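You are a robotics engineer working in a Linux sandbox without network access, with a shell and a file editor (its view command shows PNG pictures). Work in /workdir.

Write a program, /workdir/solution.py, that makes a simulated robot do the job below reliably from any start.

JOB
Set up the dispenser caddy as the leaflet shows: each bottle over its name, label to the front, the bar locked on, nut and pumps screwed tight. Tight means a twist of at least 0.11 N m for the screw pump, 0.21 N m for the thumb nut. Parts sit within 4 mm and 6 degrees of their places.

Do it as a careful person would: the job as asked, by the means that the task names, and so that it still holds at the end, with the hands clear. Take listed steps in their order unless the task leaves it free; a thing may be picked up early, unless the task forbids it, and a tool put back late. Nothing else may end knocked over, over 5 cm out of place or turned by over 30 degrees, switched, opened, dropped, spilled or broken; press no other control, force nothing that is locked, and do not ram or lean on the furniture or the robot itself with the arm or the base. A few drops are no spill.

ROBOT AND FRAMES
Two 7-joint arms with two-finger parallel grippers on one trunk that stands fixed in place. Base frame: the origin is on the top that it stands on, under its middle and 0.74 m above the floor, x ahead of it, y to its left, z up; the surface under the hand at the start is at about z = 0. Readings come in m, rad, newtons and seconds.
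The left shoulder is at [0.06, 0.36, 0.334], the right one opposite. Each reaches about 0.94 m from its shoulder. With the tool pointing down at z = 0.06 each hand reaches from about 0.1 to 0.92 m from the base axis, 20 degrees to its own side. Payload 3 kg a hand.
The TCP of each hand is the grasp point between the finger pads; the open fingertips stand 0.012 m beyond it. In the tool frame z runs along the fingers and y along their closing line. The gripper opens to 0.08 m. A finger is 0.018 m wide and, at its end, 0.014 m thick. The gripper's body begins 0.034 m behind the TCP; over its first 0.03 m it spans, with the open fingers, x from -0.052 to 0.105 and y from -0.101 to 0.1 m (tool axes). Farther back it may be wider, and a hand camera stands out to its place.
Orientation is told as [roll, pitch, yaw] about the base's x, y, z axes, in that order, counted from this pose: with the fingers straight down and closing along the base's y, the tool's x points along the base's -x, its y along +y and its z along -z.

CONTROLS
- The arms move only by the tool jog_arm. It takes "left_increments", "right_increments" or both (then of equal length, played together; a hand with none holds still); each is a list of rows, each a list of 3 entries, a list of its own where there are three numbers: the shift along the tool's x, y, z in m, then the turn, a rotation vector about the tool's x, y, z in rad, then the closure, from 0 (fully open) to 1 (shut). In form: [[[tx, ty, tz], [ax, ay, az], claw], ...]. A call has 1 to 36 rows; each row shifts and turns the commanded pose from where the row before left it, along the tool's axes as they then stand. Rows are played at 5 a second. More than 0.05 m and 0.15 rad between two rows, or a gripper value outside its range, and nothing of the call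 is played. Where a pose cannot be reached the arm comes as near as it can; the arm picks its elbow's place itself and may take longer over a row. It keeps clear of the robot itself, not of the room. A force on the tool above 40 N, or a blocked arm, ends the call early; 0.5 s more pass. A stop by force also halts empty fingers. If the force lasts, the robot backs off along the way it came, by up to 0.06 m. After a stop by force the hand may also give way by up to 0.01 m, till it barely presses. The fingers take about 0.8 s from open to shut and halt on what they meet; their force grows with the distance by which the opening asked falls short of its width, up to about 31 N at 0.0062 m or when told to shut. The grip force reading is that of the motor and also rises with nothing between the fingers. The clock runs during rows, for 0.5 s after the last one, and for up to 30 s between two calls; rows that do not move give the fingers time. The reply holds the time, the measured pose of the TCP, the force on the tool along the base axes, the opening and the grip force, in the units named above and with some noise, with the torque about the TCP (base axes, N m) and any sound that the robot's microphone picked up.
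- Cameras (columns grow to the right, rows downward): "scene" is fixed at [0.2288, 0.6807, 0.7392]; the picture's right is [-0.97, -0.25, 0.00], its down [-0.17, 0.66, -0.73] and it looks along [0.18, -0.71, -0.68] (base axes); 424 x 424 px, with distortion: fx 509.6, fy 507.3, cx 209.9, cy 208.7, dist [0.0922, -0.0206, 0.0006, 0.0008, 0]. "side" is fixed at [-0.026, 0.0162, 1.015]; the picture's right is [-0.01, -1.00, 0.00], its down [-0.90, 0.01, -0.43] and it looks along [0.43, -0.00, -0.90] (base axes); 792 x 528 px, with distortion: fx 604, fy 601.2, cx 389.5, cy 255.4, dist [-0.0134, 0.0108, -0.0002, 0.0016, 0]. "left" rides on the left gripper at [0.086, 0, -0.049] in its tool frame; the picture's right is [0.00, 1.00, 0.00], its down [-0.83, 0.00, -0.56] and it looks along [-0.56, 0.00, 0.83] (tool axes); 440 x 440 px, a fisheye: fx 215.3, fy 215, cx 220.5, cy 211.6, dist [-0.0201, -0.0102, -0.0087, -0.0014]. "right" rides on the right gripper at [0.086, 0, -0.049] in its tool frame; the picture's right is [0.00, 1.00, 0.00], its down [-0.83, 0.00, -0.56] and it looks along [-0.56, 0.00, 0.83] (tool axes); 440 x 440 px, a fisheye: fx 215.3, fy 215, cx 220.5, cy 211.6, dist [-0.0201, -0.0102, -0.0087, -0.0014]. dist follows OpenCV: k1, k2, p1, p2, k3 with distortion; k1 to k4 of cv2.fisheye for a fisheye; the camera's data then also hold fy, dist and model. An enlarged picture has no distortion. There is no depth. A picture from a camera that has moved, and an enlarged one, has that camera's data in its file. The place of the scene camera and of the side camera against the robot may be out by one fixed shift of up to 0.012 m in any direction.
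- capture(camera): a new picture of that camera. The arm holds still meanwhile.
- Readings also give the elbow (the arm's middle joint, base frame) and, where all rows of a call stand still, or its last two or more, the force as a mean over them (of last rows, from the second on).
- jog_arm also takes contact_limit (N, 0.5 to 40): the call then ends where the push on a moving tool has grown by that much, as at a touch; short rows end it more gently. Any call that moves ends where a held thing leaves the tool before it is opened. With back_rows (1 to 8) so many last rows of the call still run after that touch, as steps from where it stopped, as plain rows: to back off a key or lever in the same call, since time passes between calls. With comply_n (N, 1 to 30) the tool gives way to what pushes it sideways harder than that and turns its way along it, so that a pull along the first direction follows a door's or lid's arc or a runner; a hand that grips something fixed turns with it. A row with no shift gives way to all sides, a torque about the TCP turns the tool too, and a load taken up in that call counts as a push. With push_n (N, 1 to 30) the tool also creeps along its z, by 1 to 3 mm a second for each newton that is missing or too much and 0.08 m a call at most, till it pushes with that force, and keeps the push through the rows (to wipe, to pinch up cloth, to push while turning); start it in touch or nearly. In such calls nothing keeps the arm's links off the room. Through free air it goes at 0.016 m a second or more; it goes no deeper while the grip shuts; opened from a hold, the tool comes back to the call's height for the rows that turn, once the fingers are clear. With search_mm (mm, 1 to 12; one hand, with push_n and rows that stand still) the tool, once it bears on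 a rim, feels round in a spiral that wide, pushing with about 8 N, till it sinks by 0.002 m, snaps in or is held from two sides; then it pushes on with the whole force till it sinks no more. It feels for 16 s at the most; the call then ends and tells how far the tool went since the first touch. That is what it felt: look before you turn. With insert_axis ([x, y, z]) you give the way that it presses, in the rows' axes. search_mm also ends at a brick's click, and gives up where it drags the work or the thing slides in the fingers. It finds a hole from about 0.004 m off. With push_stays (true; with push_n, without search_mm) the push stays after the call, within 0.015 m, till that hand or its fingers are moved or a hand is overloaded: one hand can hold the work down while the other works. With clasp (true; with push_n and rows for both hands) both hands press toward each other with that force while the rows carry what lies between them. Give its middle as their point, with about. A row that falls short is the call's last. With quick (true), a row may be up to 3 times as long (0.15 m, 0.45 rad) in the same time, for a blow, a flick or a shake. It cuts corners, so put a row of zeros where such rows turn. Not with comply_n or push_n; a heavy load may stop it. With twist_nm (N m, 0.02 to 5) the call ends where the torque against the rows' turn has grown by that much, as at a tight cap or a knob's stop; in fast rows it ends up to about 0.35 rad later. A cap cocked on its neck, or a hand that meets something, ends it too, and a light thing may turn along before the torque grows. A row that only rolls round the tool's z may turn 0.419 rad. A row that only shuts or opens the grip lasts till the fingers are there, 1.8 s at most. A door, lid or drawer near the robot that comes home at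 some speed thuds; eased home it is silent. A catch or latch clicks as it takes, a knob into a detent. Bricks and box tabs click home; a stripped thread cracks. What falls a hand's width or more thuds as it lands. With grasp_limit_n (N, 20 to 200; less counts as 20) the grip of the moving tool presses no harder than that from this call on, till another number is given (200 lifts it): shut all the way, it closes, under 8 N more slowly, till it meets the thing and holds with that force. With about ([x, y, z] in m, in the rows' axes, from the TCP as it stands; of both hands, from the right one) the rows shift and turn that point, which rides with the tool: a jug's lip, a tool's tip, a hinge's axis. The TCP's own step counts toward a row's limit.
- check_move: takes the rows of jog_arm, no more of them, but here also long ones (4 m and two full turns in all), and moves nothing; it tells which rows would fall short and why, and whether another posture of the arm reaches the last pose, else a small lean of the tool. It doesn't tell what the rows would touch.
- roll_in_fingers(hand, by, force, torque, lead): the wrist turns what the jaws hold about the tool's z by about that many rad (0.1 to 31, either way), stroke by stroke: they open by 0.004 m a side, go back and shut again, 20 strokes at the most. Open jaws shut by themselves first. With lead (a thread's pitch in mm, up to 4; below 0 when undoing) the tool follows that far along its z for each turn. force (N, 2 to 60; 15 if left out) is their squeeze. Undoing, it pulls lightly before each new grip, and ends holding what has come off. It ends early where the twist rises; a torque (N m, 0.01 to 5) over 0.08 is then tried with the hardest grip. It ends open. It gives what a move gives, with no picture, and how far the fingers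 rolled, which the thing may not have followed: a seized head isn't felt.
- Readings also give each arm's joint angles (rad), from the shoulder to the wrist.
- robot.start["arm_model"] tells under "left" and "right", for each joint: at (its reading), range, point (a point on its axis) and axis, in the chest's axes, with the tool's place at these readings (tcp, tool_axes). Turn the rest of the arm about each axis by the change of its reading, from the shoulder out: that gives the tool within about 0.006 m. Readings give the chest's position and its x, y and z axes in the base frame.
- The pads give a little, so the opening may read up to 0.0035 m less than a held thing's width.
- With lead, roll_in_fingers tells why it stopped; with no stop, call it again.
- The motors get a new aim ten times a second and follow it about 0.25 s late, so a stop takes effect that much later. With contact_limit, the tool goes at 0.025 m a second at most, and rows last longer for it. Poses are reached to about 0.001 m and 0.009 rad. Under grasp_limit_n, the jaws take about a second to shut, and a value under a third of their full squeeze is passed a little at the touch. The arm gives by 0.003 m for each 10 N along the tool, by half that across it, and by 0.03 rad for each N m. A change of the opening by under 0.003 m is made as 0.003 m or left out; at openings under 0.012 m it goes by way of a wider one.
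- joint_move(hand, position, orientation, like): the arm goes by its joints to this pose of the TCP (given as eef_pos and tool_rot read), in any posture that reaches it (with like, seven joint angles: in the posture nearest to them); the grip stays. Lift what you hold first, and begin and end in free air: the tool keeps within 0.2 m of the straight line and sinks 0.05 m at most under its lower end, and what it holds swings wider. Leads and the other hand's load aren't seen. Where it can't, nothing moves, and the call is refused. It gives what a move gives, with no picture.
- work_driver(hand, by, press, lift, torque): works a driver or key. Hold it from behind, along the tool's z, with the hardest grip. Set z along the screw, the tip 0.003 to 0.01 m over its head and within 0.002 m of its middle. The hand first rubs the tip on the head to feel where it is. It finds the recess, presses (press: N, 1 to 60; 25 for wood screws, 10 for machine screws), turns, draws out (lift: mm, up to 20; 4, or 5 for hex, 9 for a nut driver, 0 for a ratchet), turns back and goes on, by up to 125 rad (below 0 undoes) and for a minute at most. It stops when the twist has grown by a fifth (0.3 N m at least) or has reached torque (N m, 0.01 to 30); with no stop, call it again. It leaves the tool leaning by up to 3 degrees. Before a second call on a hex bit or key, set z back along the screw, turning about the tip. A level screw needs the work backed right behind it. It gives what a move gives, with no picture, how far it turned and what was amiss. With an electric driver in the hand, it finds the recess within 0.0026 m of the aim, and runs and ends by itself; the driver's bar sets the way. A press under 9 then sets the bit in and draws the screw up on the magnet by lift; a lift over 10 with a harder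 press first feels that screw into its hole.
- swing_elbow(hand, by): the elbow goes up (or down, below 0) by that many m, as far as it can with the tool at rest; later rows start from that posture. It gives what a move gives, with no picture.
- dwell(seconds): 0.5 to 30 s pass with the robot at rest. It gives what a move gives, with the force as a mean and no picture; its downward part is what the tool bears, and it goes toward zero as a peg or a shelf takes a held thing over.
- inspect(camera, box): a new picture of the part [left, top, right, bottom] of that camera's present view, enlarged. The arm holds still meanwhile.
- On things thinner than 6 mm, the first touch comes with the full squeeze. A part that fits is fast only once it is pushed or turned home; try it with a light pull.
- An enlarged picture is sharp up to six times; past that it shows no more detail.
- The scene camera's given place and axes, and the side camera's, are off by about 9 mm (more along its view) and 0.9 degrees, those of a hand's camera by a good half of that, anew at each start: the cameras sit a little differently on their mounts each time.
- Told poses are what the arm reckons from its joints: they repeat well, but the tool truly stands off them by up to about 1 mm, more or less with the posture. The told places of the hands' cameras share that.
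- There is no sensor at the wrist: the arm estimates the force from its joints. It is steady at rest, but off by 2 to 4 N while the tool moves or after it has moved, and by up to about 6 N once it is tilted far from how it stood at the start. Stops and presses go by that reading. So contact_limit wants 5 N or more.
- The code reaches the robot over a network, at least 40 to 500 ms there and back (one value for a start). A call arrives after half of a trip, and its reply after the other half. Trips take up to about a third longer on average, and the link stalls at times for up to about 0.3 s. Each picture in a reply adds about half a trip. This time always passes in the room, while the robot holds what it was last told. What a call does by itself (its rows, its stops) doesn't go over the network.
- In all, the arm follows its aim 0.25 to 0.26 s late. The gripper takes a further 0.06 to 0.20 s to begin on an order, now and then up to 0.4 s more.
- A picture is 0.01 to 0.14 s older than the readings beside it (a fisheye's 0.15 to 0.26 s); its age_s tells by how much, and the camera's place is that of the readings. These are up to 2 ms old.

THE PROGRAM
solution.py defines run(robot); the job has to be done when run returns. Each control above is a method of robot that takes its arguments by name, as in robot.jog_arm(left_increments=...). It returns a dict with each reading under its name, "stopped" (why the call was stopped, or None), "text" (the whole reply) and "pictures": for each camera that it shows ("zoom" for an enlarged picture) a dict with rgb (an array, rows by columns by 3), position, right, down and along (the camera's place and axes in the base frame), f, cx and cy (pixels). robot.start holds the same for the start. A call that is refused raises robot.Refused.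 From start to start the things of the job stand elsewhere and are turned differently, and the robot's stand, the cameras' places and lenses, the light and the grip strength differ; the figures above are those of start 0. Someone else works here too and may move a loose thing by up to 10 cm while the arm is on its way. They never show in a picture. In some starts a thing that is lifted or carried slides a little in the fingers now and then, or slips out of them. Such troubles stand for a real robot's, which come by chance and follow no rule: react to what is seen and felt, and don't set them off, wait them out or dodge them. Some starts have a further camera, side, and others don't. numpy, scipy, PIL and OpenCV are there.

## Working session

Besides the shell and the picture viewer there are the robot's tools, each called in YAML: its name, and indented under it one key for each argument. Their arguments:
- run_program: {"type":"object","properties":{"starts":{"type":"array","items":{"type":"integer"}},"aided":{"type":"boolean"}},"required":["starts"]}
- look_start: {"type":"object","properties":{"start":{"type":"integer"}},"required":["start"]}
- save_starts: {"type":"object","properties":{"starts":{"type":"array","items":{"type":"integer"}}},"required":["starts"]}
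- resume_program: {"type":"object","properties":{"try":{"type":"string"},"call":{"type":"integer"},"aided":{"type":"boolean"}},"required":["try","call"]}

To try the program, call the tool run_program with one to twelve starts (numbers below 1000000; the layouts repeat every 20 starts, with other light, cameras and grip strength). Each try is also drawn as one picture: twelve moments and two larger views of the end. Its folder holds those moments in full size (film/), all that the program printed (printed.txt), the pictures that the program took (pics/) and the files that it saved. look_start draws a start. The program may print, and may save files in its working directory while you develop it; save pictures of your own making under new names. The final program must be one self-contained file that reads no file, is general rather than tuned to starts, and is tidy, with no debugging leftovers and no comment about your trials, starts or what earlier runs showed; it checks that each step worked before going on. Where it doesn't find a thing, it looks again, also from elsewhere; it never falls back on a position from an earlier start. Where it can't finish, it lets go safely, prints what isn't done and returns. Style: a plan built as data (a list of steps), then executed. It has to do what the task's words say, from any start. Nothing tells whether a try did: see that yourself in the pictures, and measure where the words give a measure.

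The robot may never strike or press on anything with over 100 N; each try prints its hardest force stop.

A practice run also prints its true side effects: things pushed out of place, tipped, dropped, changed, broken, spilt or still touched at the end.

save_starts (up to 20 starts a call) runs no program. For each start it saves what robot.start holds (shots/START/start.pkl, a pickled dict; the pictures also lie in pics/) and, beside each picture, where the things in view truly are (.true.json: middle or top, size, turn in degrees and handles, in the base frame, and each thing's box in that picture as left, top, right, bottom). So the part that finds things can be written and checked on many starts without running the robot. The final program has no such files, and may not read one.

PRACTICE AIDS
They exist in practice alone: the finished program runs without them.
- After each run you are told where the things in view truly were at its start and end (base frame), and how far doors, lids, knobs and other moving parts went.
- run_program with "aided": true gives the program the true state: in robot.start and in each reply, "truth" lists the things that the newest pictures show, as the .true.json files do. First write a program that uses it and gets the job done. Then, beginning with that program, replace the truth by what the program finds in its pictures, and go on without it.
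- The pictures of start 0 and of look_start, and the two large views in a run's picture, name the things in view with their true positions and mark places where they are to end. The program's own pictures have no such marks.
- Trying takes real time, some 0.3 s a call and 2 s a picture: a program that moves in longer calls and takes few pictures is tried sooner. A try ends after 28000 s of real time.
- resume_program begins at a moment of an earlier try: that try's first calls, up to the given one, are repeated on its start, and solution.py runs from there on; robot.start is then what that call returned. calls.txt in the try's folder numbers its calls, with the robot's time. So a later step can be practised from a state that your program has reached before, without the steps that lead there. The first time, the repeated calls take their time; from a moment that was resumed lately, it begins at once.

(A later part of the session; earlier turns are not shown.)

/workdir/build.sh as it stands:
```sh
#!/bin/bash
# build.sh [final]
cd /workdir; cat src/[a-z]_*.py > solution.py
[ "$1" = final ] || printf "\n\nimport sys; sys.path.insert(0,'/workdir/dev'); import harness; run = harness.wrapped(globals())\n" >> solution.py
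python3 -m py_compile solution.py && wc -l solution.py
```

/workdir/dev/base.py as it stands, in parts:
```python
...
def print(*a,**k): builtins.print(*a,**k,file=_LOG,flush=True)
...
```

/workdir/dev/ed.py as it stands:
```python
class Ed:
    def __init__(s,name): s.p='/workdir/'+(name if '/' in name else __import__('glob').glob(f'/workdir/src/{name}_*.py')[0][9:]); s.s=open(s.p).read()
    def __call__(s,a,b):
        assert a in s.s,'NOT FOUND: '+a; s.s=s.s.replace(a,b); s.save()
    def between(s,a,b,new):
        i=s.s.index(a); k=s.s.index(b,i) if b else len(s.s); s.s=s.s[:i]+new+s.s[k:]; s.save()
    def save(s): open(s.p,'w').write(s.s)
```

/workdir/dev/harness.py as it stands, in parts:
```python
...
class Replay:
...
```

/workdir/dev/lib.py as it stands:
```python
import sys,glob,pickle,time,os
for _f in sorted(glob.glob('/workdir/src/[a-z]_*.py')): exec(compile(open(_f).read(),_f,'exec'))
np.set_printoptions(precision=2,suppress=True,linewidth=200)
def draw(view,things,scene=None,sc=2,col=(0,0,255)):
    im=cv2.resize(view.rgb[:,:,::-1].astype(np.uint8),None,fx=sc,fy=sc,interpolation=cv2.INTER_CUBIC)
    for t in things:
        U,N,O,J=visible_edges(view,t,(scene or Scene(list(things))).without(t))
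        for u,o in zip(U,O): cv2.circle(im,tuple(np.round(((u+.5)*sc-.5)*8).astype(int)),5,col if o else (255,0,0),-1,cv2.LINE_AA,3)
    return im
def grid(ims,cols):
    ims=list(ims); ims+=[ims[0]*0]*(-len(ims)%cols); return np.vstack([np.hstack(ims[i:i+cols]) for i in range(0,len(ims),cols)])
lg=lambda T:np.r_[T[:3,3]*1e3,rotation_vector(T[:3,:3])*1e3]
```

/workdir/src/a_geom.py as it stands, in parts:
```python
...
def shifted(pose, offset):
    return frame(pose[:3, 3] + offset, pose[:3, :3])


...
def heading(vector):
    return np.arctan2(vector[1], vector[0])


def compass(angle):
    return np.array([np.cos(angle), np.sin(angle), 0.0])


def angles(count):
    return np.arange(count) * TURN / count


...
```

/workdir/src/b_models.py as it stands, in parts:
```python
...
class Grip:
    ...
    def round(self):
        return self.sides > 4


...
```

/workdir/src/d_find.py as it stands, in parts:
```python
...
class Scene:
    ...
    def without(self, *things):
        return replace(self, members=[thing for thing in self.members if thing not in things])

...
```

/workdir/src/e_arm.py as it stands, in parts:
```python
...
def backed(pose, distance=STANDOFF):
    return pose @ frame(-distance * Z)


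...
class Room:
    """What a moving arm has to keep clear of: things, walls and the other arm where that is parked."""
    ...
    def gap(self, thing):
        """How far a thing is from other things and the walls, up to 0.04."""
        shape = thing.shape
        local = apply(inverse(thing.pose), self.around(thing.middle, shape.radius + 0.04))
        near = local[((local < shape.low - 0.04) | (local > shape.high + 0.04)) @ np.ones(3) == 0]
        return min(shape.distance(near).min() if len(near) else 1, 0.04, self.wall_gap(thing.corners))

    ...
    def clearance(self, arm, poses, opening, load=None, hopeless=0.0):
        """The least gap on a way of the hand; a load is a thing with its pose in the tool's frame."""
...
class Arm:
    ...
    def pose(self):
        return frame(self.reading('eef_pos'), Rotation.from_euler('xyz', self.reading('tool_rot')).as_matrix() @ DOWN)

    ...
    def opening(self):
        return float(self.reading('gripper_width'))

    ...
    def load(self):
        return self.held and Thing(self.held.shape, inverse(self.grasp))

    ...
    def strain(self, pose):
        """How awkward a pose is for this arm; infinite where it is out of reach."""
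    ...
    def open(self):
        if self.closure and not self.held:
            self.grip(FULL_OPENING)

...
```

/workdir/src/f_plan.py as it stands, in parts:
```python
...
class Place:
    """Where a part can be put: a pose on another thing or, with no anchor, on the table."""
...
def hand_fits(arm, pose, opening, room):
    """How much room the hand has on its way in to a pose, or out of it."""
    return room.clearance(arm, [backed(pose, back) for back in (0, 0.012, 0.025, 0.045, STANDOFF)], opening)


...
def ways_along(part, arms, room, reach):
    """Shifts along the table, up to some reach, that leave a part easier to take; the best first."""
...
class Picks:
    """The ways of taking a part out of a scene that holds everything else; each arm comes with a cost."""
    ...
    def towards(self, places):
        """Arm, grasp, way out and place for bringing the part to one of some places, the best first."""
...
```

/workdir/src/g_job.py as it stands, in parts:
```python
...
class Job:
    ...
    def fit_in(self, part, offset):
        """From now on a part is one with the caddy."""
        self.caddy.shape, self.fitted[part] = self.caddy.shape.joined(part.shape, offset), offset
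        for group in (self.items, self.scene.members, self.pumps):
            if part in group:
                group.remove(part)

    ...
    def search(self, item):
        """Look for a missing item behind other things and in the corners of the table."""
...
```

```bash
cd /workdir/dev && cat > /tmp/e1.py <<'EOF'
from ed import Ed
f=Ed('f')
f('''                   if arm.strain(hand) < np.inf and room.clearance(arm, [hand], opening) > 0.004)''',
'''                   if arm.strain(hand) < np.inf and room.clearance(arm, [hand, backed(hand, 0.04)], opening, None, 0.004) > 0.004)''')
EOF
cat > d11.py <<'EOF'
import sys; sys.path.insert(0,'/workdir/dev')
exec(open("/workdir/dev/lib.py").read()); import harness
run='/workdir/runs/044_start40'; S=pickle.load(open(f'{run}/state_281.pkl','rb'))
j=Job(harness.Replay(run+'/calls.pkl',0)); A=list(j.items); j.rest.pose=S['rest']; j.scene.left,j.scene.right,j.scene.back=S['table']
for i,p in zip(A,S['poses']): i.pose=p
for i,o in S['fitted']: j.fit_in(A[i],o)
room=Room(j.scene.without(j.bar)); t=time.time(); W=ways_along(j.bar,j.arms,room,.04); print(time.time()-t,[(w[:2]*1e3).round() for w in W])
p0=j.bar.pose;r0=j.rest.pose
for a in angles(16):
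    w=.04*compass(heading(p0[:3,0])+a); j.bar.pose=shifted(p0,w); j.rest.pose=shifted(r0,w)
    r=next(Picks(j.bar,j.scene.without(j.bar),dict.fromkeys(j.arms,0)).towards(j.bar.goals),None)
    print((w[:2]*1e3).round(),r and (r[0].side,r[1][:3,3].round(3),r[1][:3,2].round(2),round(hand_fits(r[0],j.bar.pose@r[1],.049,Room(j.scene))*1e3,1)), round(room.gap(j.bar)*1e3,1))
EOF
OMP_NUM_THREADS=1 python3 d11.py; PYTHONPATH=. python3 /tmp/e1.py; OMP_NUM_THREADS=1 python3 d11.py | head -1
```

```text
0.4395771026611328 [array([-27., -29.]), array([-14., -38.]), array([-2., 40.]), array([-17.,  36.]), array([-36., -17.]), array([-29.,  27.])]
[  2. -40.] None -0.0
[ 17. -36.] None -0.0
[ 29. -27.] None 0.0
[ 38. -14.] None -0.2
[40.  2.] None -2.2
[36. 17.] None -0.2
[27. 29.] None 0.0
[14. 38.] None -0.0
[-2. 40.] None -0.0
[-17.  36.] None -0.0
[-29.  27.] None 0.0
[-38.  14.] ('left', array([0.01, 0.  , 0.01]), array([-0.26,  0.  , -0.97]), np.float64(5.5)) 0.0
[-40.  -2.] ('left', array([0.01, 0.  , 0.  ]), array([ 0.,  0., -1.]), np.float64(5.5)) 0.0
[-36. -17.] ('left', array([0.01, 0.  , 0.  ]), array([ 0.,  0., -1.]), np.float64(5.5)) 0.0
[-27. -29.] ('right', array([ 0.01, -0.  ,  0.01]), array([-0.26,  0.  , -0.97]), np.float64(1.5)) 0.0
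[-14. -38.] None -0.0
0.46240973472595215 [array([-27., -29.]), array([-14., -38.]), array([-2., 40.]), array([-36., -17.])]
```

```bash
cd /workdir/dev && cat > /tmp/e1.py <<'EOF'
from ed import Ed
g=Ed('g')
g('''        room, reach = Room(self.scene.without(part)), 0.04 if part is self.bar else 0.28
''','''        moved, reach = ([part, self.rest], 0.04) if part is self.bar else ([part], 0.28)
        room = Room(self.scene.without(*moved))
''')
f=Ed('f')
f.between('''        hands = [(arm, shifted(part.pose, shift) @ grasp''','''    allowed, present''','''        hands = [(arm, shifted(part.pose, shift) @ grasp, part.opening(grasp)) for arm in arms for grasp in grasps]
        return sum(1 / (1 + arm.strain(hand)) for arm, hand, opening in hands if arm.strain(hand) < np.inf
                   and room.clearance(arm, [hand, backed(hand, 0.04)], opening, hopeless=0.004) > 0.004)

''')
EOF
PYTHONPATH=. python3 /tmp/e1.py; sed -i 's/room=Room(j.scene.without(j.bar)); t/room=Room(j.scene.without(j.bar,j.rest)); t/' d11.py; OMP_NUM_THREADS=1 python3 d11.py | head -1; cd ..; ./build.sh; echo "044_start46 1072" > dev/resume.txt
```

```text
0.40799427032470703 [array([-40.,  -2.]), array([-36., -17.]), array([-38.,  14.]), array([-27., -29.]), array([-29.,  27.]), array([-14., -38.]), array([-2., 40.])]
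2231 solution.py
```

resume_program:
  try: "044_start46"
  call: 1072
  aided: true

```text
start 46: the program ran to its end; ended at 2618 s after 549 calls; force stops 0; side effects: none; picture: runs/046_start46/film.png
truly, at the start (base frame, m): dispenser caddy middle [0.377, -0.001, 0.059], turned -70.0 degrees; shampoo bottle middle [0.158, 0.203, 0.056], turned -115.0 degrees; conditioner bottle middle [0.248, 0.243, 0.056], turned -99.0 degrees; body wash bottle middle [0.376, 0.222, 0.056], turned -132.0 degrees; locking bar middle [0.177, 0.031, 0.015], turned -56.0 degrees; screw pump middle [0.359, -0.192, 0.076], turned -118.0 degrees; screw pump middle [0.337, -0.253, 0.076], turned -110.0 degrees; screw pump middle [0.34, -0.451, 0.011], turned 175.0 degrees; thumb nut middle [0.18, -0.124, 0.011], turned -123.0 degrees; leaflet middle [0.595, 0.059, 0.133], turned -93.0 degrees; pump stand middle [0.346, -0.256, 0.047], turned -110.0 degrees
truly, at the end (base frame, m): dispenser caddy middle [0.379, 0.001, 0.059], turned -69.0 degrees; shampoo bottle middle [0.344, 0.09, 0.064], turned -71.0 degrees; conditioner bottle middle [0.37, 0.025, 0.064], turned -71.0 degrees; body wash bottle middle [0.395, -0.04, 0.064], turned -71.0 degrees; locking bar middle [0.381, -0.002, 0.101], turned -68.0 degrees; screw pump middle [0.361, 0.022, 0.09], turned -68.0 degrees; screw pump middle [0.336, 0.087, 0.09], turned -68.0 degrees; screw pump middle [0.387, -0.043, 0.09], turned -68.0 degrees; thumb nut middle [0.42, -0.103, 0.115], turned -148.0 degrees
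216 trouble: the right arm was stopped: stopped in row 9 (right hand): the force on the tool changed by as much as was asked; the commanded pose now lies on the row's line, as far along as the tool got
```

```bash
cd /workdir
awk '{n=substr($0,2,4)+0} n<=440' runs/046_start46/log.txt | grep -v "label\|TURN\|refit caddy\|refit pump stand" | cut -c1-200
```

```text
[   0  1766    0] ## done: find the things on the table
[  10  1774   18]  locate pump v2 s0.5 m0.61 o0.63 sc14 [ 348.3 -435.6   14.5] y174 t90.0 err[-1.5 -2.2  0.1] dy-1 T90
[  13  1774   43] PICK pump right spot[ 4.4  1.9 14.7] z[-0.89 -0.38  0.26] x[-0.24 -0.1  -0.97] out [ 0.  0. 40.]
[  19  1805   48]  refit pump s0.4 m0.56 o0.75 d [ 1.3  1.6 -0. ] [ 0.  -0.   0.1] [ 349.6 -434.    14.5] y175 t90.0 err[-0.1 -0.7  0.1] dy-0 T90
[  28  1825   68] SET pump True z -0.1 on ('table', array([ 0.46, -0.48,  0.01]), np.float64(0.0))
[  43  1846   85]  locate pump v2 s0.6 m0.71 o0.66 sc26 [ 459.6 -482.7   14.4] y179 t90.0 err[-0.7 -1.1  0. ] dy0 T90
[  46  1846   93] PICK pump right spot[ 7.6  3.2 20.7] z[-0.8  -0.34 -0.5 ] x[ 0.46  0.2  -0.87] out [ 0.  0. 40.]
[  53  1862  100]  refit pump s0.8 m0.83 o0.84 d [ 0.3 -0.5  0. ] [-0.  -0.   0.1] [ 459.9 -483.2   14.4] y179 t90.0 err[-0.4 -1.6  0. ] dy0 T90
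[  62  1887  134] SET pump True z -0.0 on ('table', array([ 0.46, -0.48,  0.01]), np.float64(0.0))
[  78  1910  154]  locate pump v2 s0.6 m0.71 o0.65 sc25 [ 461.1 -482.5   14.5] y-180 t90.0 err[ 0.2 -1.1  0.1] dy0 T90
[  81  1910  163] PICK pump right spot[ 7.6  3.2 20.8] z[-0.8  -0.34 -0.5 ] x[ 0.46  0.2  -0.87] out [ 0.  0. 40.]
[  88  1926  170]  refit pump s0.8 m0.83 o0.85 d [ 0.3 -0.4  0. ] [-0.  -0.  -0.3] [ 461.4 -482.9   14.5] y-180 t90.0 err[ 0.5 -1.4  0.1] dy0 T90
[ 103  1948  194]  refit pump s-0.4 m0.57 o0.76 d [-2.1  3.6  2.6] [ 4.3  2.7 -5.6] [ 367.  -192.2  199.7] y-85 t4.7 err[-2.4  5.3  2.5] dy-9 T1
[ 107  1954  200]  refit pump s-0.5 m0.53 o0.76 d [-0.1  0.1  0.1] [ 0.  -0.1  0. ] [ 369.1 -194.7  180.9] y-79 t0.3 err[-3.4  5.7  2.3] dy-8 T5
[ 111  1958  208]    > jog_arm r [0.3769, -0.2021, 0.192] [2.2, -1.6, 0.2] stopped in row 10 (right hand): CONTACT
[ 115  1964  212]  refit pump s-0.5 m0.52 o0.75 d [-0. -0.  0.] [ 0.  -0.1 -0. ] [ 369.4 -195.   179.3] y-79 t0.5 err[-4.   5.2  1.8] dy-8 T6
[ 119  1968  219]    > jog_arm r [0.3782, -0.2026, 0.1919] [2.2, -1.8, -0.5] stopped in row 10 (right hand): CONTACT
[ 123  1973  225]  refit pump s-0.5 m0.53 o0.76 d [-0.2 -0.1 -0.1] [-0.  -0.1 -0. ] [ 370.4 -194.   179.9] y-79 t0.2 err[-3.2  5.3  1.4] dy-8 T5
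[ 126  1977  231]    > jog_arm r [0.3762, -0.2017, 0.1918] [2.2, -0.9, 0.7] stopped in row 9 (right hand): CONTACT
[ 130  1982  234]  refit pump s-0.5 m0.53 o0.73 d [-0.2  0.  -0.3] [-0.  -0.1 -0.1] [ 369.3 -193.1  179.7] y-79 t0.6 err[-4.1  6.1  1.2] dy-8 T6
[ 134  1986  241]    > jog_arm r [0.3746, -0.2019, 0.1918] [2.6, -1.1, 0.1] stopped in row 10 (right hand): CONTACT
[ 138  1991  246]  refit pump s-0.5 m0.53 o0.75 d [-0.1  0.  -0.1] [ 0.  -0.1 -0. ] [ 367.5 -193.3  179.7] y-79 t0.2 err[-4.1  6.1  1.2] dy-8 T5
[ 142  1995  254]    > jog_arm r [0.3746, -0.2034, 0.1917] [1.9, 0.0, 0.8] stopped in row 10 (right hand): CONTACT
[ 146  2001  258]  refit pump s-0.5 m0.52 o0.75 d [ 0.1  0.  -0.2] [-0.  -0.  -0.1] [ 367.  -194.6  179.9] y-79 t0.2 err[-3.5  5.9  1.4] dy-9 T5
[ 150  2005  265]    > jog_arm r [0.3761, -0.2048, 0.1917] [1.5, -1.0, 0.5] stopped in row 10 (right hand): CONTACT
[ 154  2010  269]  refit pump s-0.5 m0.53 o0.75 d [-0.1 -0.1 -0.1] [ 0.  -0.  -0.1] [ 369.2 -196.3  179.3] y-79 t0.4 err[-4.2  6.2  1.8] dy-8 T6
[ 158  2014  277]    > jog_arm r [0.3781, -0.2036, 0.1918] [1.9, -0.6, 1.2] stopped in row 9 (right hand): CONTACT
[ 162  2019  281]  refit pump s-0.5 m0.52 o0.75 d [-0.   0.1 -0.3] [-0.  -0.1 -0.1] [ 371.4 -195.2  179.3] y-79 t0.3 err[-4.   6.1  1.8] dy-9 T6
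[ 166  2024  289]    > jog_arm r [0.3796, -0.2017, 0.1917] [1.7, -1.9, 0.0] stopped in row 9 (right hand): CONTACT
[ 170  2029  293]  refit pump s-0.5 m0.53 o0.75 d [0.2 0.  0. ] [ 0.  -0.1 -0.1] [ 372.6 -193.4  179.9] y-79 t0.2 err[-3.9  6.1  1.3] dy-8 T6
[ 174  2033  300]    > jog_arm r [0.3764, -0.2, 0.1917] [2.8, -1.4, 0.6] stopped in row 9 (right hand): CONTACT
[ 178  2038  306]  refit pump s-0.5 m0.53 o0.73 d [ 0.3  0.1 -0. ] [ 0.  -0.  -0.2] [ 369.7 -191.5  179.8] y-79 t0.5 err[-3.7  5.8  1.3] dy-9 T6
[ 182  2042  313]    > jog_arm r [0.3733, -0.2014, 0.1916] [1.6, -1.1, 0.5] stopped in row 10 (right hand): CONTACT
[ 186  2047  317]  refit pump s-0.5 m0.52 o0.74 d [ 0.2 -0.  -0.1] [ 0.  -0.1 -0.2] [ 366.1 -192.6  180.1] y-79 t0.2 err[-4.4  5.9  1.6] dy-8 T6
[ 190  2052  325]    > jog_arm r [0.3737, -0.205, 0.1917] [2.3, -0.9, 1.2] stopped in row 9 (right hand): CONTACT
[ 194  2057  331]  refit pump s-0.5 m0.52 o0.75 d [ 0.5  0.2 -0.3] [ 0.  -0.1 -0.2] [ 366.4 -196.2  179.9] y-79 t0.2 err[-4.1  6.1  1.4] dy-9 T6
[ 196  2059  336]    > jog_arm r [0.3767, -0.2063, 0.1917] [2.2, -1.2, 0.1] stopped in row 10 (right hand): CONTACT
[ 200  2064  341]  refit pump s-0.5 m0.52 o0.74 d [ 0.1  0.1 -0.3] [ 0.  -0.1 -0.2] [ 369.8 -197.9  180. ] y-79 t0.2 err[-3.7  5.5  1.5] dy-9 T6
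[ 204  2068  349]    > jog_arm r [0.3792, -0.2048, 0.1916] [2.4, -1.0, 0.7] stopped in row 10 (right hand): CONTACT
[ 208  2073  353]  refit pump s-0.5 m0.53 o0.74 d [ 0.1  0.1 -0.2] [-0.  -0.1 -0.2] [ 371.9 -196.3  179.8] y-79 t0.1 err[-3.6  6.1  1.3] dy-9 T6
[ 208  2073  353] SET pump False z 85.9 on pump stand
[ 215  2080  364]  refit pump s-0.3 m0.62 o0.79 d [-0.3  0.3 -0.4] [-0.1 -0.1 -0.2] [395.5 -40.4 221.2] y-67 t0.3 err[-5.4  5.1  1.7] dy-12 T7
[ 216  2080  369]    > jog_arm r [0.4047, -0.046, 0.2172] [2.8, -1.7, -0.9] stopped in row 9 (right hand): CONTACT
[ 216  2084  369] ## trouble: the right arm was stopped: stopped in row 9 (right hand): the force on the tool changed by as much as was asked; the commanded pose now lies on the row's line, as far alo
[ 241  2124  429]  refit pump s-0.4 m0.59 o0.71 d [-0.7 -0.3  0.7] [-4.7 -6.1 -1.8] [394.8 -39.8 222.5] y-68 t7.9 err[-7.2  6.4  1.6] dy-17 T13
[ 241  2124  430] SET pump False z 108.5 on caddy
[ 249  2147  462] SET pump True z -3.5 on ('table', array([ 0.46, -0.48,  0.01]), np.float64(0.0))
[ 265  2169  480]  locate pump v2 s0.6 m0.69 o0.56 sc23 [ 456.2 -491.1   10.9] y-180 t89.9 err[ 0.2 -3.6 -3.4] dy0 T90
[ 268  2169  488] PICK pump right spot[ 7.6  3.2 20.8] z[-0.8  -0.34 -0.5 ] x[ 0.46  0.19 -0.87] out [ 0.  0. 40.]
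[ 275  2186  495]  refit pump s0.8 m0.85 o0.76 d [0.2 3.5 0. ] [ 0. -0. -0.] [ 456.3 -487.6   10.9] y-180 t89.9 err[ 0.3 -0.1 -3.4] dy0 T90
[ 290  2207  518]  refit pump s-0.4 m0.57 o0.75 d [-0.1 -1.5  1.7] [2.1 1.4 3.5] [ 369.  -196.   198.8] y-76 t2.9 err[-2.   2.6  1.4] dy4 T1
[ 294  2212  524]  refit pump s-0.4 m0.57 o0.76 d [ 0.1 -0.1  0.5] [0.  0.  0.4] [ 370.2 -195.5  180.2] y-79 t0.3 err[-1.4  1.8  1.8] dy5 T3
[ 297  2215  533]    > jog_arm r [0.3731, -0.2003, 0.1928] [2.3, 0.3, 1.2] stopped in row 10 (right hand): CONTACT
[ 301  2220  537]  refit pump s-0.4 m0.57 o0.78 d [ 0.   0.2 -0. ] [ 0.  -0.   0.3] [ 369.8 -194.6  179.5] y-79 t0.2 err[-1.7  2.7  2. ] dy5 T3
[ 305  2225  545]    > jog_arm r [0.3746, -0.1994, 0.1928] [2.4, -0.5, 0.3] stopped in row 10 (right hand): CONTACT
[ 309  2230  549]  refit pump s-0.4 m0.57 o0.77 d [ 0.1  0.  -0. ] [ 0.  -0.   0.2] [ 371.3 -193.9  179.8] y-79 t0.2 err[-1.1  2.5  2.3] dy6 T3
[ 313  2234  559]    > jog_arm r [0.3735, -0.1975, 0.1926] [2.5, -0.6, 1.0] stopped in row 10 (right hand): CONTACT
[ 317  2239  563]  refit pump s-0.4 m0.57 o0.77 d [-0.  -0.1  0.2] [-0.  -0.   0.1] [ 370.1 -192.2  180.2] y-79 t0.3 err[-1.4  2.1  1.7] dy5 T3
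[ 321  2244  571]    > jog_arm r [0.3721, -0.1991, 0.1927] [2.6, -0.2, 0.5] stopped in row 10 (right hand): CONTACT
[ 325  2249  575]  refit pump s-0.4 m0.58 o0.76 d [-0.2  0.2 -0.1] [-0.  -0.   0.2] [ 368.4 -193.4  180.1] y-79 t0.2 err[-2.1  3.   1.6] dy5 T2
[ 329  2253  585]    > jog_arm r [0.3719, -0.2009, 0.1928] [2.9, -1.0, 0.8] stopped in row 10 (right hand): CONTACT
[ 333  2258  590]  refit pump s-0.4 m0.57 o0.79 d [-0.2  0.   0. ] [-0.  -0.   0.3] [ 368.5 -195.3  179.8] y-80 t0.3 err[-2.   2.2  2.2] dy5 T3
[ 337  2262  599]    > jog_arm r [0.372, -0.2013, 0.1928] [3.1, -0.7, 1.3] stopped in row 10 (right hand): CONTACT
[ 341  2267  603]  refit pump s-0.4 m0.56 o0.78 d [0.  0.2 0. ] [-0.  -0.1  0.1] [ 369.  -195.9  179.5] y-79 t0.2 err[-1.5  2.5  2. ] dy5 T3
[ 345  2272  611]    > jog_arm r [0.3748, -0.2007, 0.193] [1.2, -0.5, 1.0] stopped in row 10 (right hand): CONTACT
[ 349  2277  616]  refit pump s-0.4 m0.57 o0.77 d [-0.1  0.1  0. ] [-0.  -0.   0.3] [ 370.6 -194.8  179.4] y-79 t0.3 err[-2.   2.6  2. ] dy5 T2
[ 353  2281  624]    > jog_arm r [0.3763, -0.1988, 0.1927] [2.6, -0.1, -0.3] stopped in row 9 (right hand): CONTACT
[ 357  2286  628]  refit pump s-0.4 m0.57 o0.78 d [-0.1 -0.  -0. ] [-0.1 -0.   0. ] [ 372.7 -193.6  179.9] y-79 t0.5 err[-0.9  2.7  1.5] dy5 T2
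[ 361  2290  635]    > jog_arm r [0.3736, -0.196, 0.1928] [3.3, -0.6, -0.1] stopped in row 11 (right hand): CONTACT
[ 365  2296  640]  refit pump s-0.4 m0.57 o0.77 d [ 0.  -0.   0.2] [-0.  -0.   0.2] [ 370.3 -190.7  179.7] y-79 t0.2 err[-1.2  2.7  2.1] dy5 T3
[ 371  2316  669]    > jog_arm r [0.3699, -0.1981, 0.115] [3.3, -0.1, -1.7] stopped in row 21 (right hand): CONTACT
[ 371  2321  669] SET pump True z 1.9 on pump stand
[ 386  2341  689]  locate pump v2 s0.8 m0.87 o0.60 sc36 [ 367.7 -195.8   94. ] y-86 t0.0 err[ 0.1 -0.4 -0.5] dy-2 T0
[ 389  2341  694] PICK pump right spot[ 0.   1.3 20.8] z[-0.   -0.26 -0.97] x[-0.   -0.97  0.26] out [  0.   0. 108.]
[ 395  2354  699]  refit pump s0.8 m0.91 o0.51 d [-0.1 -0.2  0. ] [0. 0. 1.] [ 367.6 -196.    94. ] y-85 t0.0 err[-0.  -0.8 -0.5] dy-1 T0
[ 407  2373  721]  refit pump s-0.1 m0.86 o0.66 d [ 0.4 -0.8  0. ] [ 0.  -0.1  6.3] [395.2 -41.2 221.4] y-60 t0.1 err[ 0.7 -0.5 -0.1] dy-0 T0
[ 411  2381  733]  refit pump s-0.1 m0.89 o0.64 d [-0.   0.  -0.1] [-0.   0.1  0.6] [394.2 -41.2 132.2] y-65 t0.1 err[ 0.4 -0.8 -0.3] dy1 T0
[ 415  2387  747]    > jog_arm r [0.3967, -0.0391, 0.1342] [1.5, -0.5, -0.4] stopped in row 19 (right hand): CONTACT
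[ 415  2391  747] SET pump True z -0.0 on caddy
[ 430  2410  766]  locate pump v2 s-0.0 m0.86 o0.66 sc-2 [395.6 -40.2 114.3] y-65 t0.0 err[-0.3 -0.9 -0.2] dy1 T0
[ 438  2422  776]  refit pump s0.6 m0.83 o0.64 d [ 0.1  0.  -0.7] [ 0.   0.  -0.6] [395.4 -40.3 113.5] y-66 t0.0 err[-0.5 -0.9 -1. ] dy0 T0
```

```bash
cd /workdir/dev && cat > holes.py <<'EOF'
"""first aim of a held pump that was picked lying, and how many touches it took"""
import re,glob,sys
for p in sorted(glob.glob('../runs/0[3-9]*/log.txt')):
    pick=None
    for l in open(p):
        if 'PICK pump' in l and 'NO PICK' not in l:
            z=[float(x) for x in re.search(r'z\[(.*?)\]',l).group(1).split()]; x=[float(v) for v in re.search(r' x\[(.*?)\]',l).group(1).split()]
            pick=dict(z=z[2],x=x[2],n=l[1:5],aims=[],touch=0,arm=l.split('PICK pump ')[1][0])
        elif pick and ' refit pump s' in l and 'stand' not in l:
            m=re.search(r'o(\S+) d .*?\] \[.*?\] \[(.*?)\] y\S+ t(\S+) err\[(.*?)\] dy(\S+) T(\S+)',l)
            if m and float(m.group(2).split()[2])>120: pick['aims'].append(f"o{m.group(1)} t{m.group(3)}/T{m.group(6)} e[{' '.join(m.group(4).split())}]")
        elif pick and 'CONTACT' in l: pick['touch']+=1
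        elif pick and ('SET pump' in l or 'trouble' in l):
            if pick['aims'] and pick['z']>-.9: print(p[8:19],pick['n'],pick['arm'],'z',pick['z'],'x',pick['x'],'touch',pick['touch'],l[17:].strip()[:34].replace('SET pump ',''),'|',' ; '.join(pick['aims'][:2]))
            pick=None
EOF
python3 holes.py | cut -c1-190
```

```text
030_start1/  977 r z -0.71 x -0.71 touch 1 True z -0.1 on caddy | o0.80 t2.5/T0 e[0.3 1.3 -0.7] ; o0.80 t0.1/T2 e[-0.5 2.5 0.4]
030_start17 1432 r z -0.5 x 0.87 touch 1 True z -0.6 on pump stand | o0.64 t0.2/T0 e[0.1 -0.8 0.] ; o0.68 t2.1/T0 e[-1.3 0.3 -0.8]
030_start7/  565 r z -0.87 x 0.5 touch 1 True z 0.5 on caddy | o0.63 t0.1/T0 e[1. -0.4 -0.1] ; o0.63 t0.1/T0 e[1. -0.7 -0.1]
030_start7/  730 r z -0.71 x 0.71 touch 1 True z 0.0 on caddy | o0.61 t0.3/T0 e[0.9 0.2 -0.6] ; o0.63 t0.3/T0 e[1.3 -0.4 0.2]
030_start7/  932 r z -0.71 x -0.71 touch 1 True z 0.7 on caddy | o0.76 t0.2/T0 e[-0.5 0.9 0.8] ; o0.78 t0.2/T0 e[-0.6 0.3 0.2]
031_start0/ 1099 r z -0.5 x 0.87 touch 1 True z -1.2 on pump stand | o0.64 t0.3/T1 e[-0.5 -0.6 -1.6] ; o0.65 t0.2/T1 e[0.1 -0.7 -1.2]
031_start0/ 1396 r z -0.5 x -0.87 touch 1 True z 1.7 on caddy | o0.78 t0.3/T1 e[-0.2 0.5 1.4] ; o0.81 t2.1/T1 e[-1.3 1. 1.7]
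031_start17 1083 r z -0.5 x 0.87 touch 1 True z 1.1 on pump stand | o0.65 t0.3/T1 e[0.3 -0.7 0.9] ; o0.65 t0.3/T0 e[0.2 0.1 1.]
031_start19 1055 r z -0.71 x -0.71 touch 1 True z 0.4 on caddy | o0.84 t0.3/T0 e[1.3 -0.3 0.4] ; o0.84 t0.2/T0 e[0.9 0.3 0.]
031_start4/ 1148 r z -0.5 x -0.87 touch 1 True z 1.3 on caddy | o0.75 t0.2/T1 e[-0.4 1.6 0.4] ; o0.78 t0.2/T1 e[-0.7 0.8 1.3]
031_start8/ 1134 r z -0.71 x -0.71 touch 1 True z 0.1 on pump stand | o0.72 t0.2/T0 e[-0.8 0.9 0.] ; o0.76 t0.2/T0 e[-0.3 1.5 -0.]
036_start20  912 r z -0.5 x 0.87 touch 1 True z 2.3 on pump stand | o0.61 t0.5/T1 e[-0.1 0.5 1.8] ; o0.61 t0.2/T1 e[0.1 0.5 3.]
036_start20 1177 l z -0.71 x -0.71 touch 0 ## trouble: the pump stand is not  | o0.78 t0.1/T0 e[-0.2 -1.5 -0.]
036_start25 1118 r z -0.71 x -0.71 touch 1 True z -0.1 on pump stand | o0.83 t1.6/T0 e[-1.8 0.9 0.5] ; o0.83 t0.2/T2 e[-0.9 1.4 0.1]
036_start26 1355 r z -0.5 x -0.87 touch 1 True z 0.7 on pump stand | o0.78 t0.2/T0 e[-0. -0.4 -0.3] ; o0.81 t0.2/T0 e[-0.2 -0.1 0.3]
036_start31 1173 r z -0.71 x -0.71 touch 1 True z 0.1 on caddy | o0.84 t0.3/T1 e[-0.2 1.8 0.3] ; o0.81 t0.4/T1 e[-0.8 1.5 -0.1]
036_start36 1268 l z -0.71 x -0.71 touch 1 True z 0.1 on pump stand | o0.76 t0.4/T0 e[-1. 1.7 -0.5] ; o0.76 t0.2/T0 e[-0.9 1.7 0.]
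044_start22 1216 r z -0.5 x 0.87 touch 1 True z -0.6 on pump stand | o0.57 t0.0/T0 e[-0.2 0.2 -0.7] ; o0.60 t0.1/T0 e[0.6 0.6 -1.3]
044_start23 1084 r z -0.5 x 0.87 touch 1 True z -0.8 on pump stand | o0.63 t0.3/T0 e[0. 0.6 -0.9] ; o0.62 t0.3/T1 e[0.9 0.3 -0.9]
044_start40  969 r z -0.5 x 0.87 touch 1 True z -0.8 on pump stand | o0.57 t0.1/T2 e[0.4 0.9 -1.4] ; o0.58 t0.0/T2 e[0.2 1. -1.4]
044_start40 1226 l z -0.71 x -0.71 touch 0 ## trouble: the pump stand is not  | o0.80 t0.7/T0 e[-4.9 -3.7 0.4]
044_start45 1111 r z -0.5 x -0.87 touch 1 True z 3.1 on pump stand | o0.77 t1.2/T1 e[-0.9 3.6 2.3] ; o0.72 t0.0/T3 e[-1.6 3.1 2.4]
044_start54 1036 r z -0.5 x -0.87 touch 1 True z 2.5 on pump stand | o0.72 t7.0/T6 e[-4.6 2.6 1.9] ; o0.74 t0.3/T0 e[-4.5 1.9 2.3]
044_start55 1047 r z -0.71 x -0.71 touch 1 True z 0.7 on caddy | o0.84 t0.1/T0 e[-0.9 0.7 0.4] ; o0.81 t0.1/T0 e[-0.4 -0. -0.]
046_start46   81 r z -0.5 x -0.87 touch 13 False z 85.9 on pump stan | o0.76 t4.7/T1 e[-2.4 5.3 2.5] ; o0.76 t0.3/T5 e[-3.4 5.7 2.3]
046_start46  268 r z -0.5 x -0.87 touch 10 True z 1.9 on pump stand | o0.75 t2.9/T1 e[-2. 2.6 1.4] ; o0.76 t0.3/T3 e[-1.4 1.8 1.8]
```

```bash
cd /workdir/dev && cat t17.py | cut -c1-240; cat t6.py | cut -c1-200 | head -40; grep -n "def draw\|def grid\|def mounts\|def true_items" -A7 bench.py lib.py | cut -c1-220 | head -60
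```

```text
"""t17.py KIND RUN... : take_aim on the recorded views of held parts at their goals, from perturbed priors"""
import sys; sys.path.insert(0,'/workdir/dev')
import bench,t6
from bench import *
kind=sys.argv[1]; g=vars(t6); rng=np.random.default_rng(0)
for run in sys.argv[2:]:
    run='/workdir/runs/'+run; L=open(run+'/log.txt').read().split('\n'); calls=[]; cur=[]
    for l in L:
        if 'PICK' in l: cur=None
        elif f'refit {kind} s' in l:
            if cur is None: cur=[]
            else: cur.append(int(l[1:5]))
        elif f'SET {kind}' in l and 'on caddy' in l and cur: calls+=cur[:3]; cur=[]
    if not calls: continue
    V,M=views_of(run,0,max(calls)+2); mounts(run,M)
    for v in V[:6]: v.materials
    P=harness.Replay(run+'/calls.pkl',0); out=[]
    for c in calls[:9]:
        v=max((v for v in V if v.i<=c),key=lambda v:v.i); job=Job(P); job.scene.left,job.scene.right,job.scene.back=.7,-.6,.73; pumps=list(job.pumps)
        if not v.truth: continue
        for it in true_items([dict(t,tilt=0) for t in v.truth if t['tilt']<3]):
            tgt=pumps.pop(0) if it.name=='pump' else next(i for i in job.items if i.name==it.name or (it.name=='stand' and i is job.stand)); tgt.pose=it.pose
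        near=[i for i in job.items if i.pose is not None and i.name==kind and np.linalg.norm(apply(i.pose,i.spot)-v.hand[:3,3])<.02]
        if not near: continue
        part=near[0]; true=part.pose; part.goals=part.goals or list(job.necks.values())
        arm=job.rig.arms[v.side]; arm.look=lambda *a:v; job.rig.readings[v.side+'_eef_pos']=v.hand[:3,3]; job.rig.readings[v.side+'_tool_rot']=Rotation.from_matrix(v.hand[:3,:3]@DOWN).as_euler('xyz')
        res=[]
        for roll,slide in ((0,0),(.22,0),(-.22,0),(0,.004)) if kind=='pump' else ((0,0),(0,.001),(0,.004),(0,-.004)):
            part.pose=shifted(true@spin(roll*Z),slide*unit(v.hand[:3,0]+v.hand[:3,2]*rng.normal())); arm.held,arm.grasp=part,inverse(part.pose)@v.hand
            try:
                job.take_aim(arm,part.goals[0],False); st=step_between(true,part.pose,apply(true,part.spot))
                res.append('%.0f/%.1f'%(np.degrees(st[5]),np.linalg.norm(st[:3])*1e3) if kind=='pump' else '%.1f/%.0f'%(np.linalg.norm(st[:3])*1e3,np.degrees(np.hypot(*st[3:5]))))
            except Trouble: res.append('T')
        out.append(f'{c}:'+','.join(res))
    print(run[-11:],' '.join(out),flush=True)
import sys; sys.path.insert(0,'/workdir/dev')
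exec(open('/workdir/dev/lib.py').read())
import harness
def views_of(run,lo=0,hi=10**9):
    """(index, side, View with detail, truth) for every capture in a run"""
    R=list(harness.records(run+'/calls.pkl')); M={'left':Camera(),'right':Camera()}
    class Rb: start=R[0][2]
    rig=Rig(Rb); out=[]
    for i,(n,k,r) in enumerate(R):
        if 'refused' in r: continue
        rig.readings.update(r)
        if not lo<=i<=hi: continue
        if n=='capture':
            v=View(harness.unpack(r)['pictures'][k['camera']],M[k['camera']],[t for a in rig.arms.values() for t in a.body()])
            v.i,v.side,v.truth,v.hand,v.opening=i,k['camera'],r.get('truth'),rig.arms[k['camera']].pose,rig.arms[k['camera']].opening; out.append(v)
        if n=='inspect' and out: out[-1].detail=View(harness.unpack(r)['pictures']['zoom'],out[-1].camera,out[-1].screens)
    return out,M
if __name__=='__main__':
    V,M=views_of('runs/024_start13',26,218)
    V=[v for v in V if v.detail]
    print([(v.i,v.side[0]) for v in V])
    M['right'].error=frame(np.array([.3,-.5,6.6])*1e-3,rotation(np.array([3.3,5.3,4.7])*1e-3))
    M['left'].error=frame(np.array([3.7,-.2,-4])*1e-3,rotation(np.array([11.3,9.5,.3])*1e-3))
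    c=Item(caddy_shape(),standing((.3997,.004,0),np.radians(-119.7))); ims=[]
    for v in V[:4]+V[8:12]:
        f=settle(c.shape,c.pose,[v],Scene(robot_body()),freedom(.003,.02))
        print(v.i,v.side,v.detail.size,f.support,f.outline,step_between(c.pose,f.pose,c.middle)*1e3)
        ims.append(cv2.resize(draw(v.detail,[Thing(c.shape,f.pose)],sc=1),(480,480),interpolation=cv2.INTER_AREA))
    cv2.imwrite('v/a.png',grid(ims,4))
bench.py:7:def true_items(truth):
bench.py-8-    out=[]
bench.py-9-    for t in truth or []:
bench.py-10-        if t['name'] in PROTO and t['tilt']<3:
bench.py-11-            it=replace(PROTO[t['name']]); P=standing(0*Z,np.radians(t['yaw'])); it.pose=shifted(P,np.array(t['centre'])-apply(P,(it.shape.low+it.shape.high)/2))
bench.py-12-            if abs(it.pose[2,3])<.0011: it.pose[2,3]=0
bench.py-13-            out.append(it)
bench.py-14-    return out
bench.py:15:def mounts(run,M):
bench.py-16-    L=[l for l in open(run+'/log.txt') if '] calibrate' in l][-2:]
bench.py-17-    for side,l in zip(('right','left'),L):
bench.py-18-        a,b=[np.array(x.split(),float)*1e-3 for x in re.findall(r'\[([^\[\]]*)\]',l)[1:3]]; M[side].error=frame(a,rotation(b))
bench.py-19-    return int(L[-1][1:5])
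bench.py-20-if __name__=='__main__':
bench.py-21-    run=sys.argv[1]; V,M=views_of(run); n0=mounts(run,M); rng=np.random.default_rng(0); out=[]; body=robot_body()
bench.py-22-    for v in V:
--
lib.py:4:def draw(view,things,scene=None,sc=2,col=(0,0,255)):
lib.py-5-    im=cv2.resize(view.rgb[:,:,::-1].astype(np.uint8),None,fx=sc,fy=sc,interpolation=cv2.INTER_CUBIC)
lib.py-6-    for t in things:
lib.py-7-        U,N,O,J=visible_edges(view,t,(scene or Scene(list(things))).without(t))
lib.py-8-        for u,o in zip(U,O): cv2.circle(im,tuple(np.round(((u+.5)*sc-.5)*8).astype(int)),5,col if o else (255,0,0),-1,cv2.LINE_AA,3)
lib.py-9-    return im
lib.py:10:def grid(ims,cols):
lib.py-11-    ims=list(ims); ims+=[ims[0]*0]*(-len(ims)%cols); return np.vstack([np.hstack(ims[i:i+cols]) for i in range(0,len(ims),cols)])
lib.py-12-lg=lambda T:np.r_[T[:3,3]*1e3,rotation_vector(T[:3,:3])*1e3]
```

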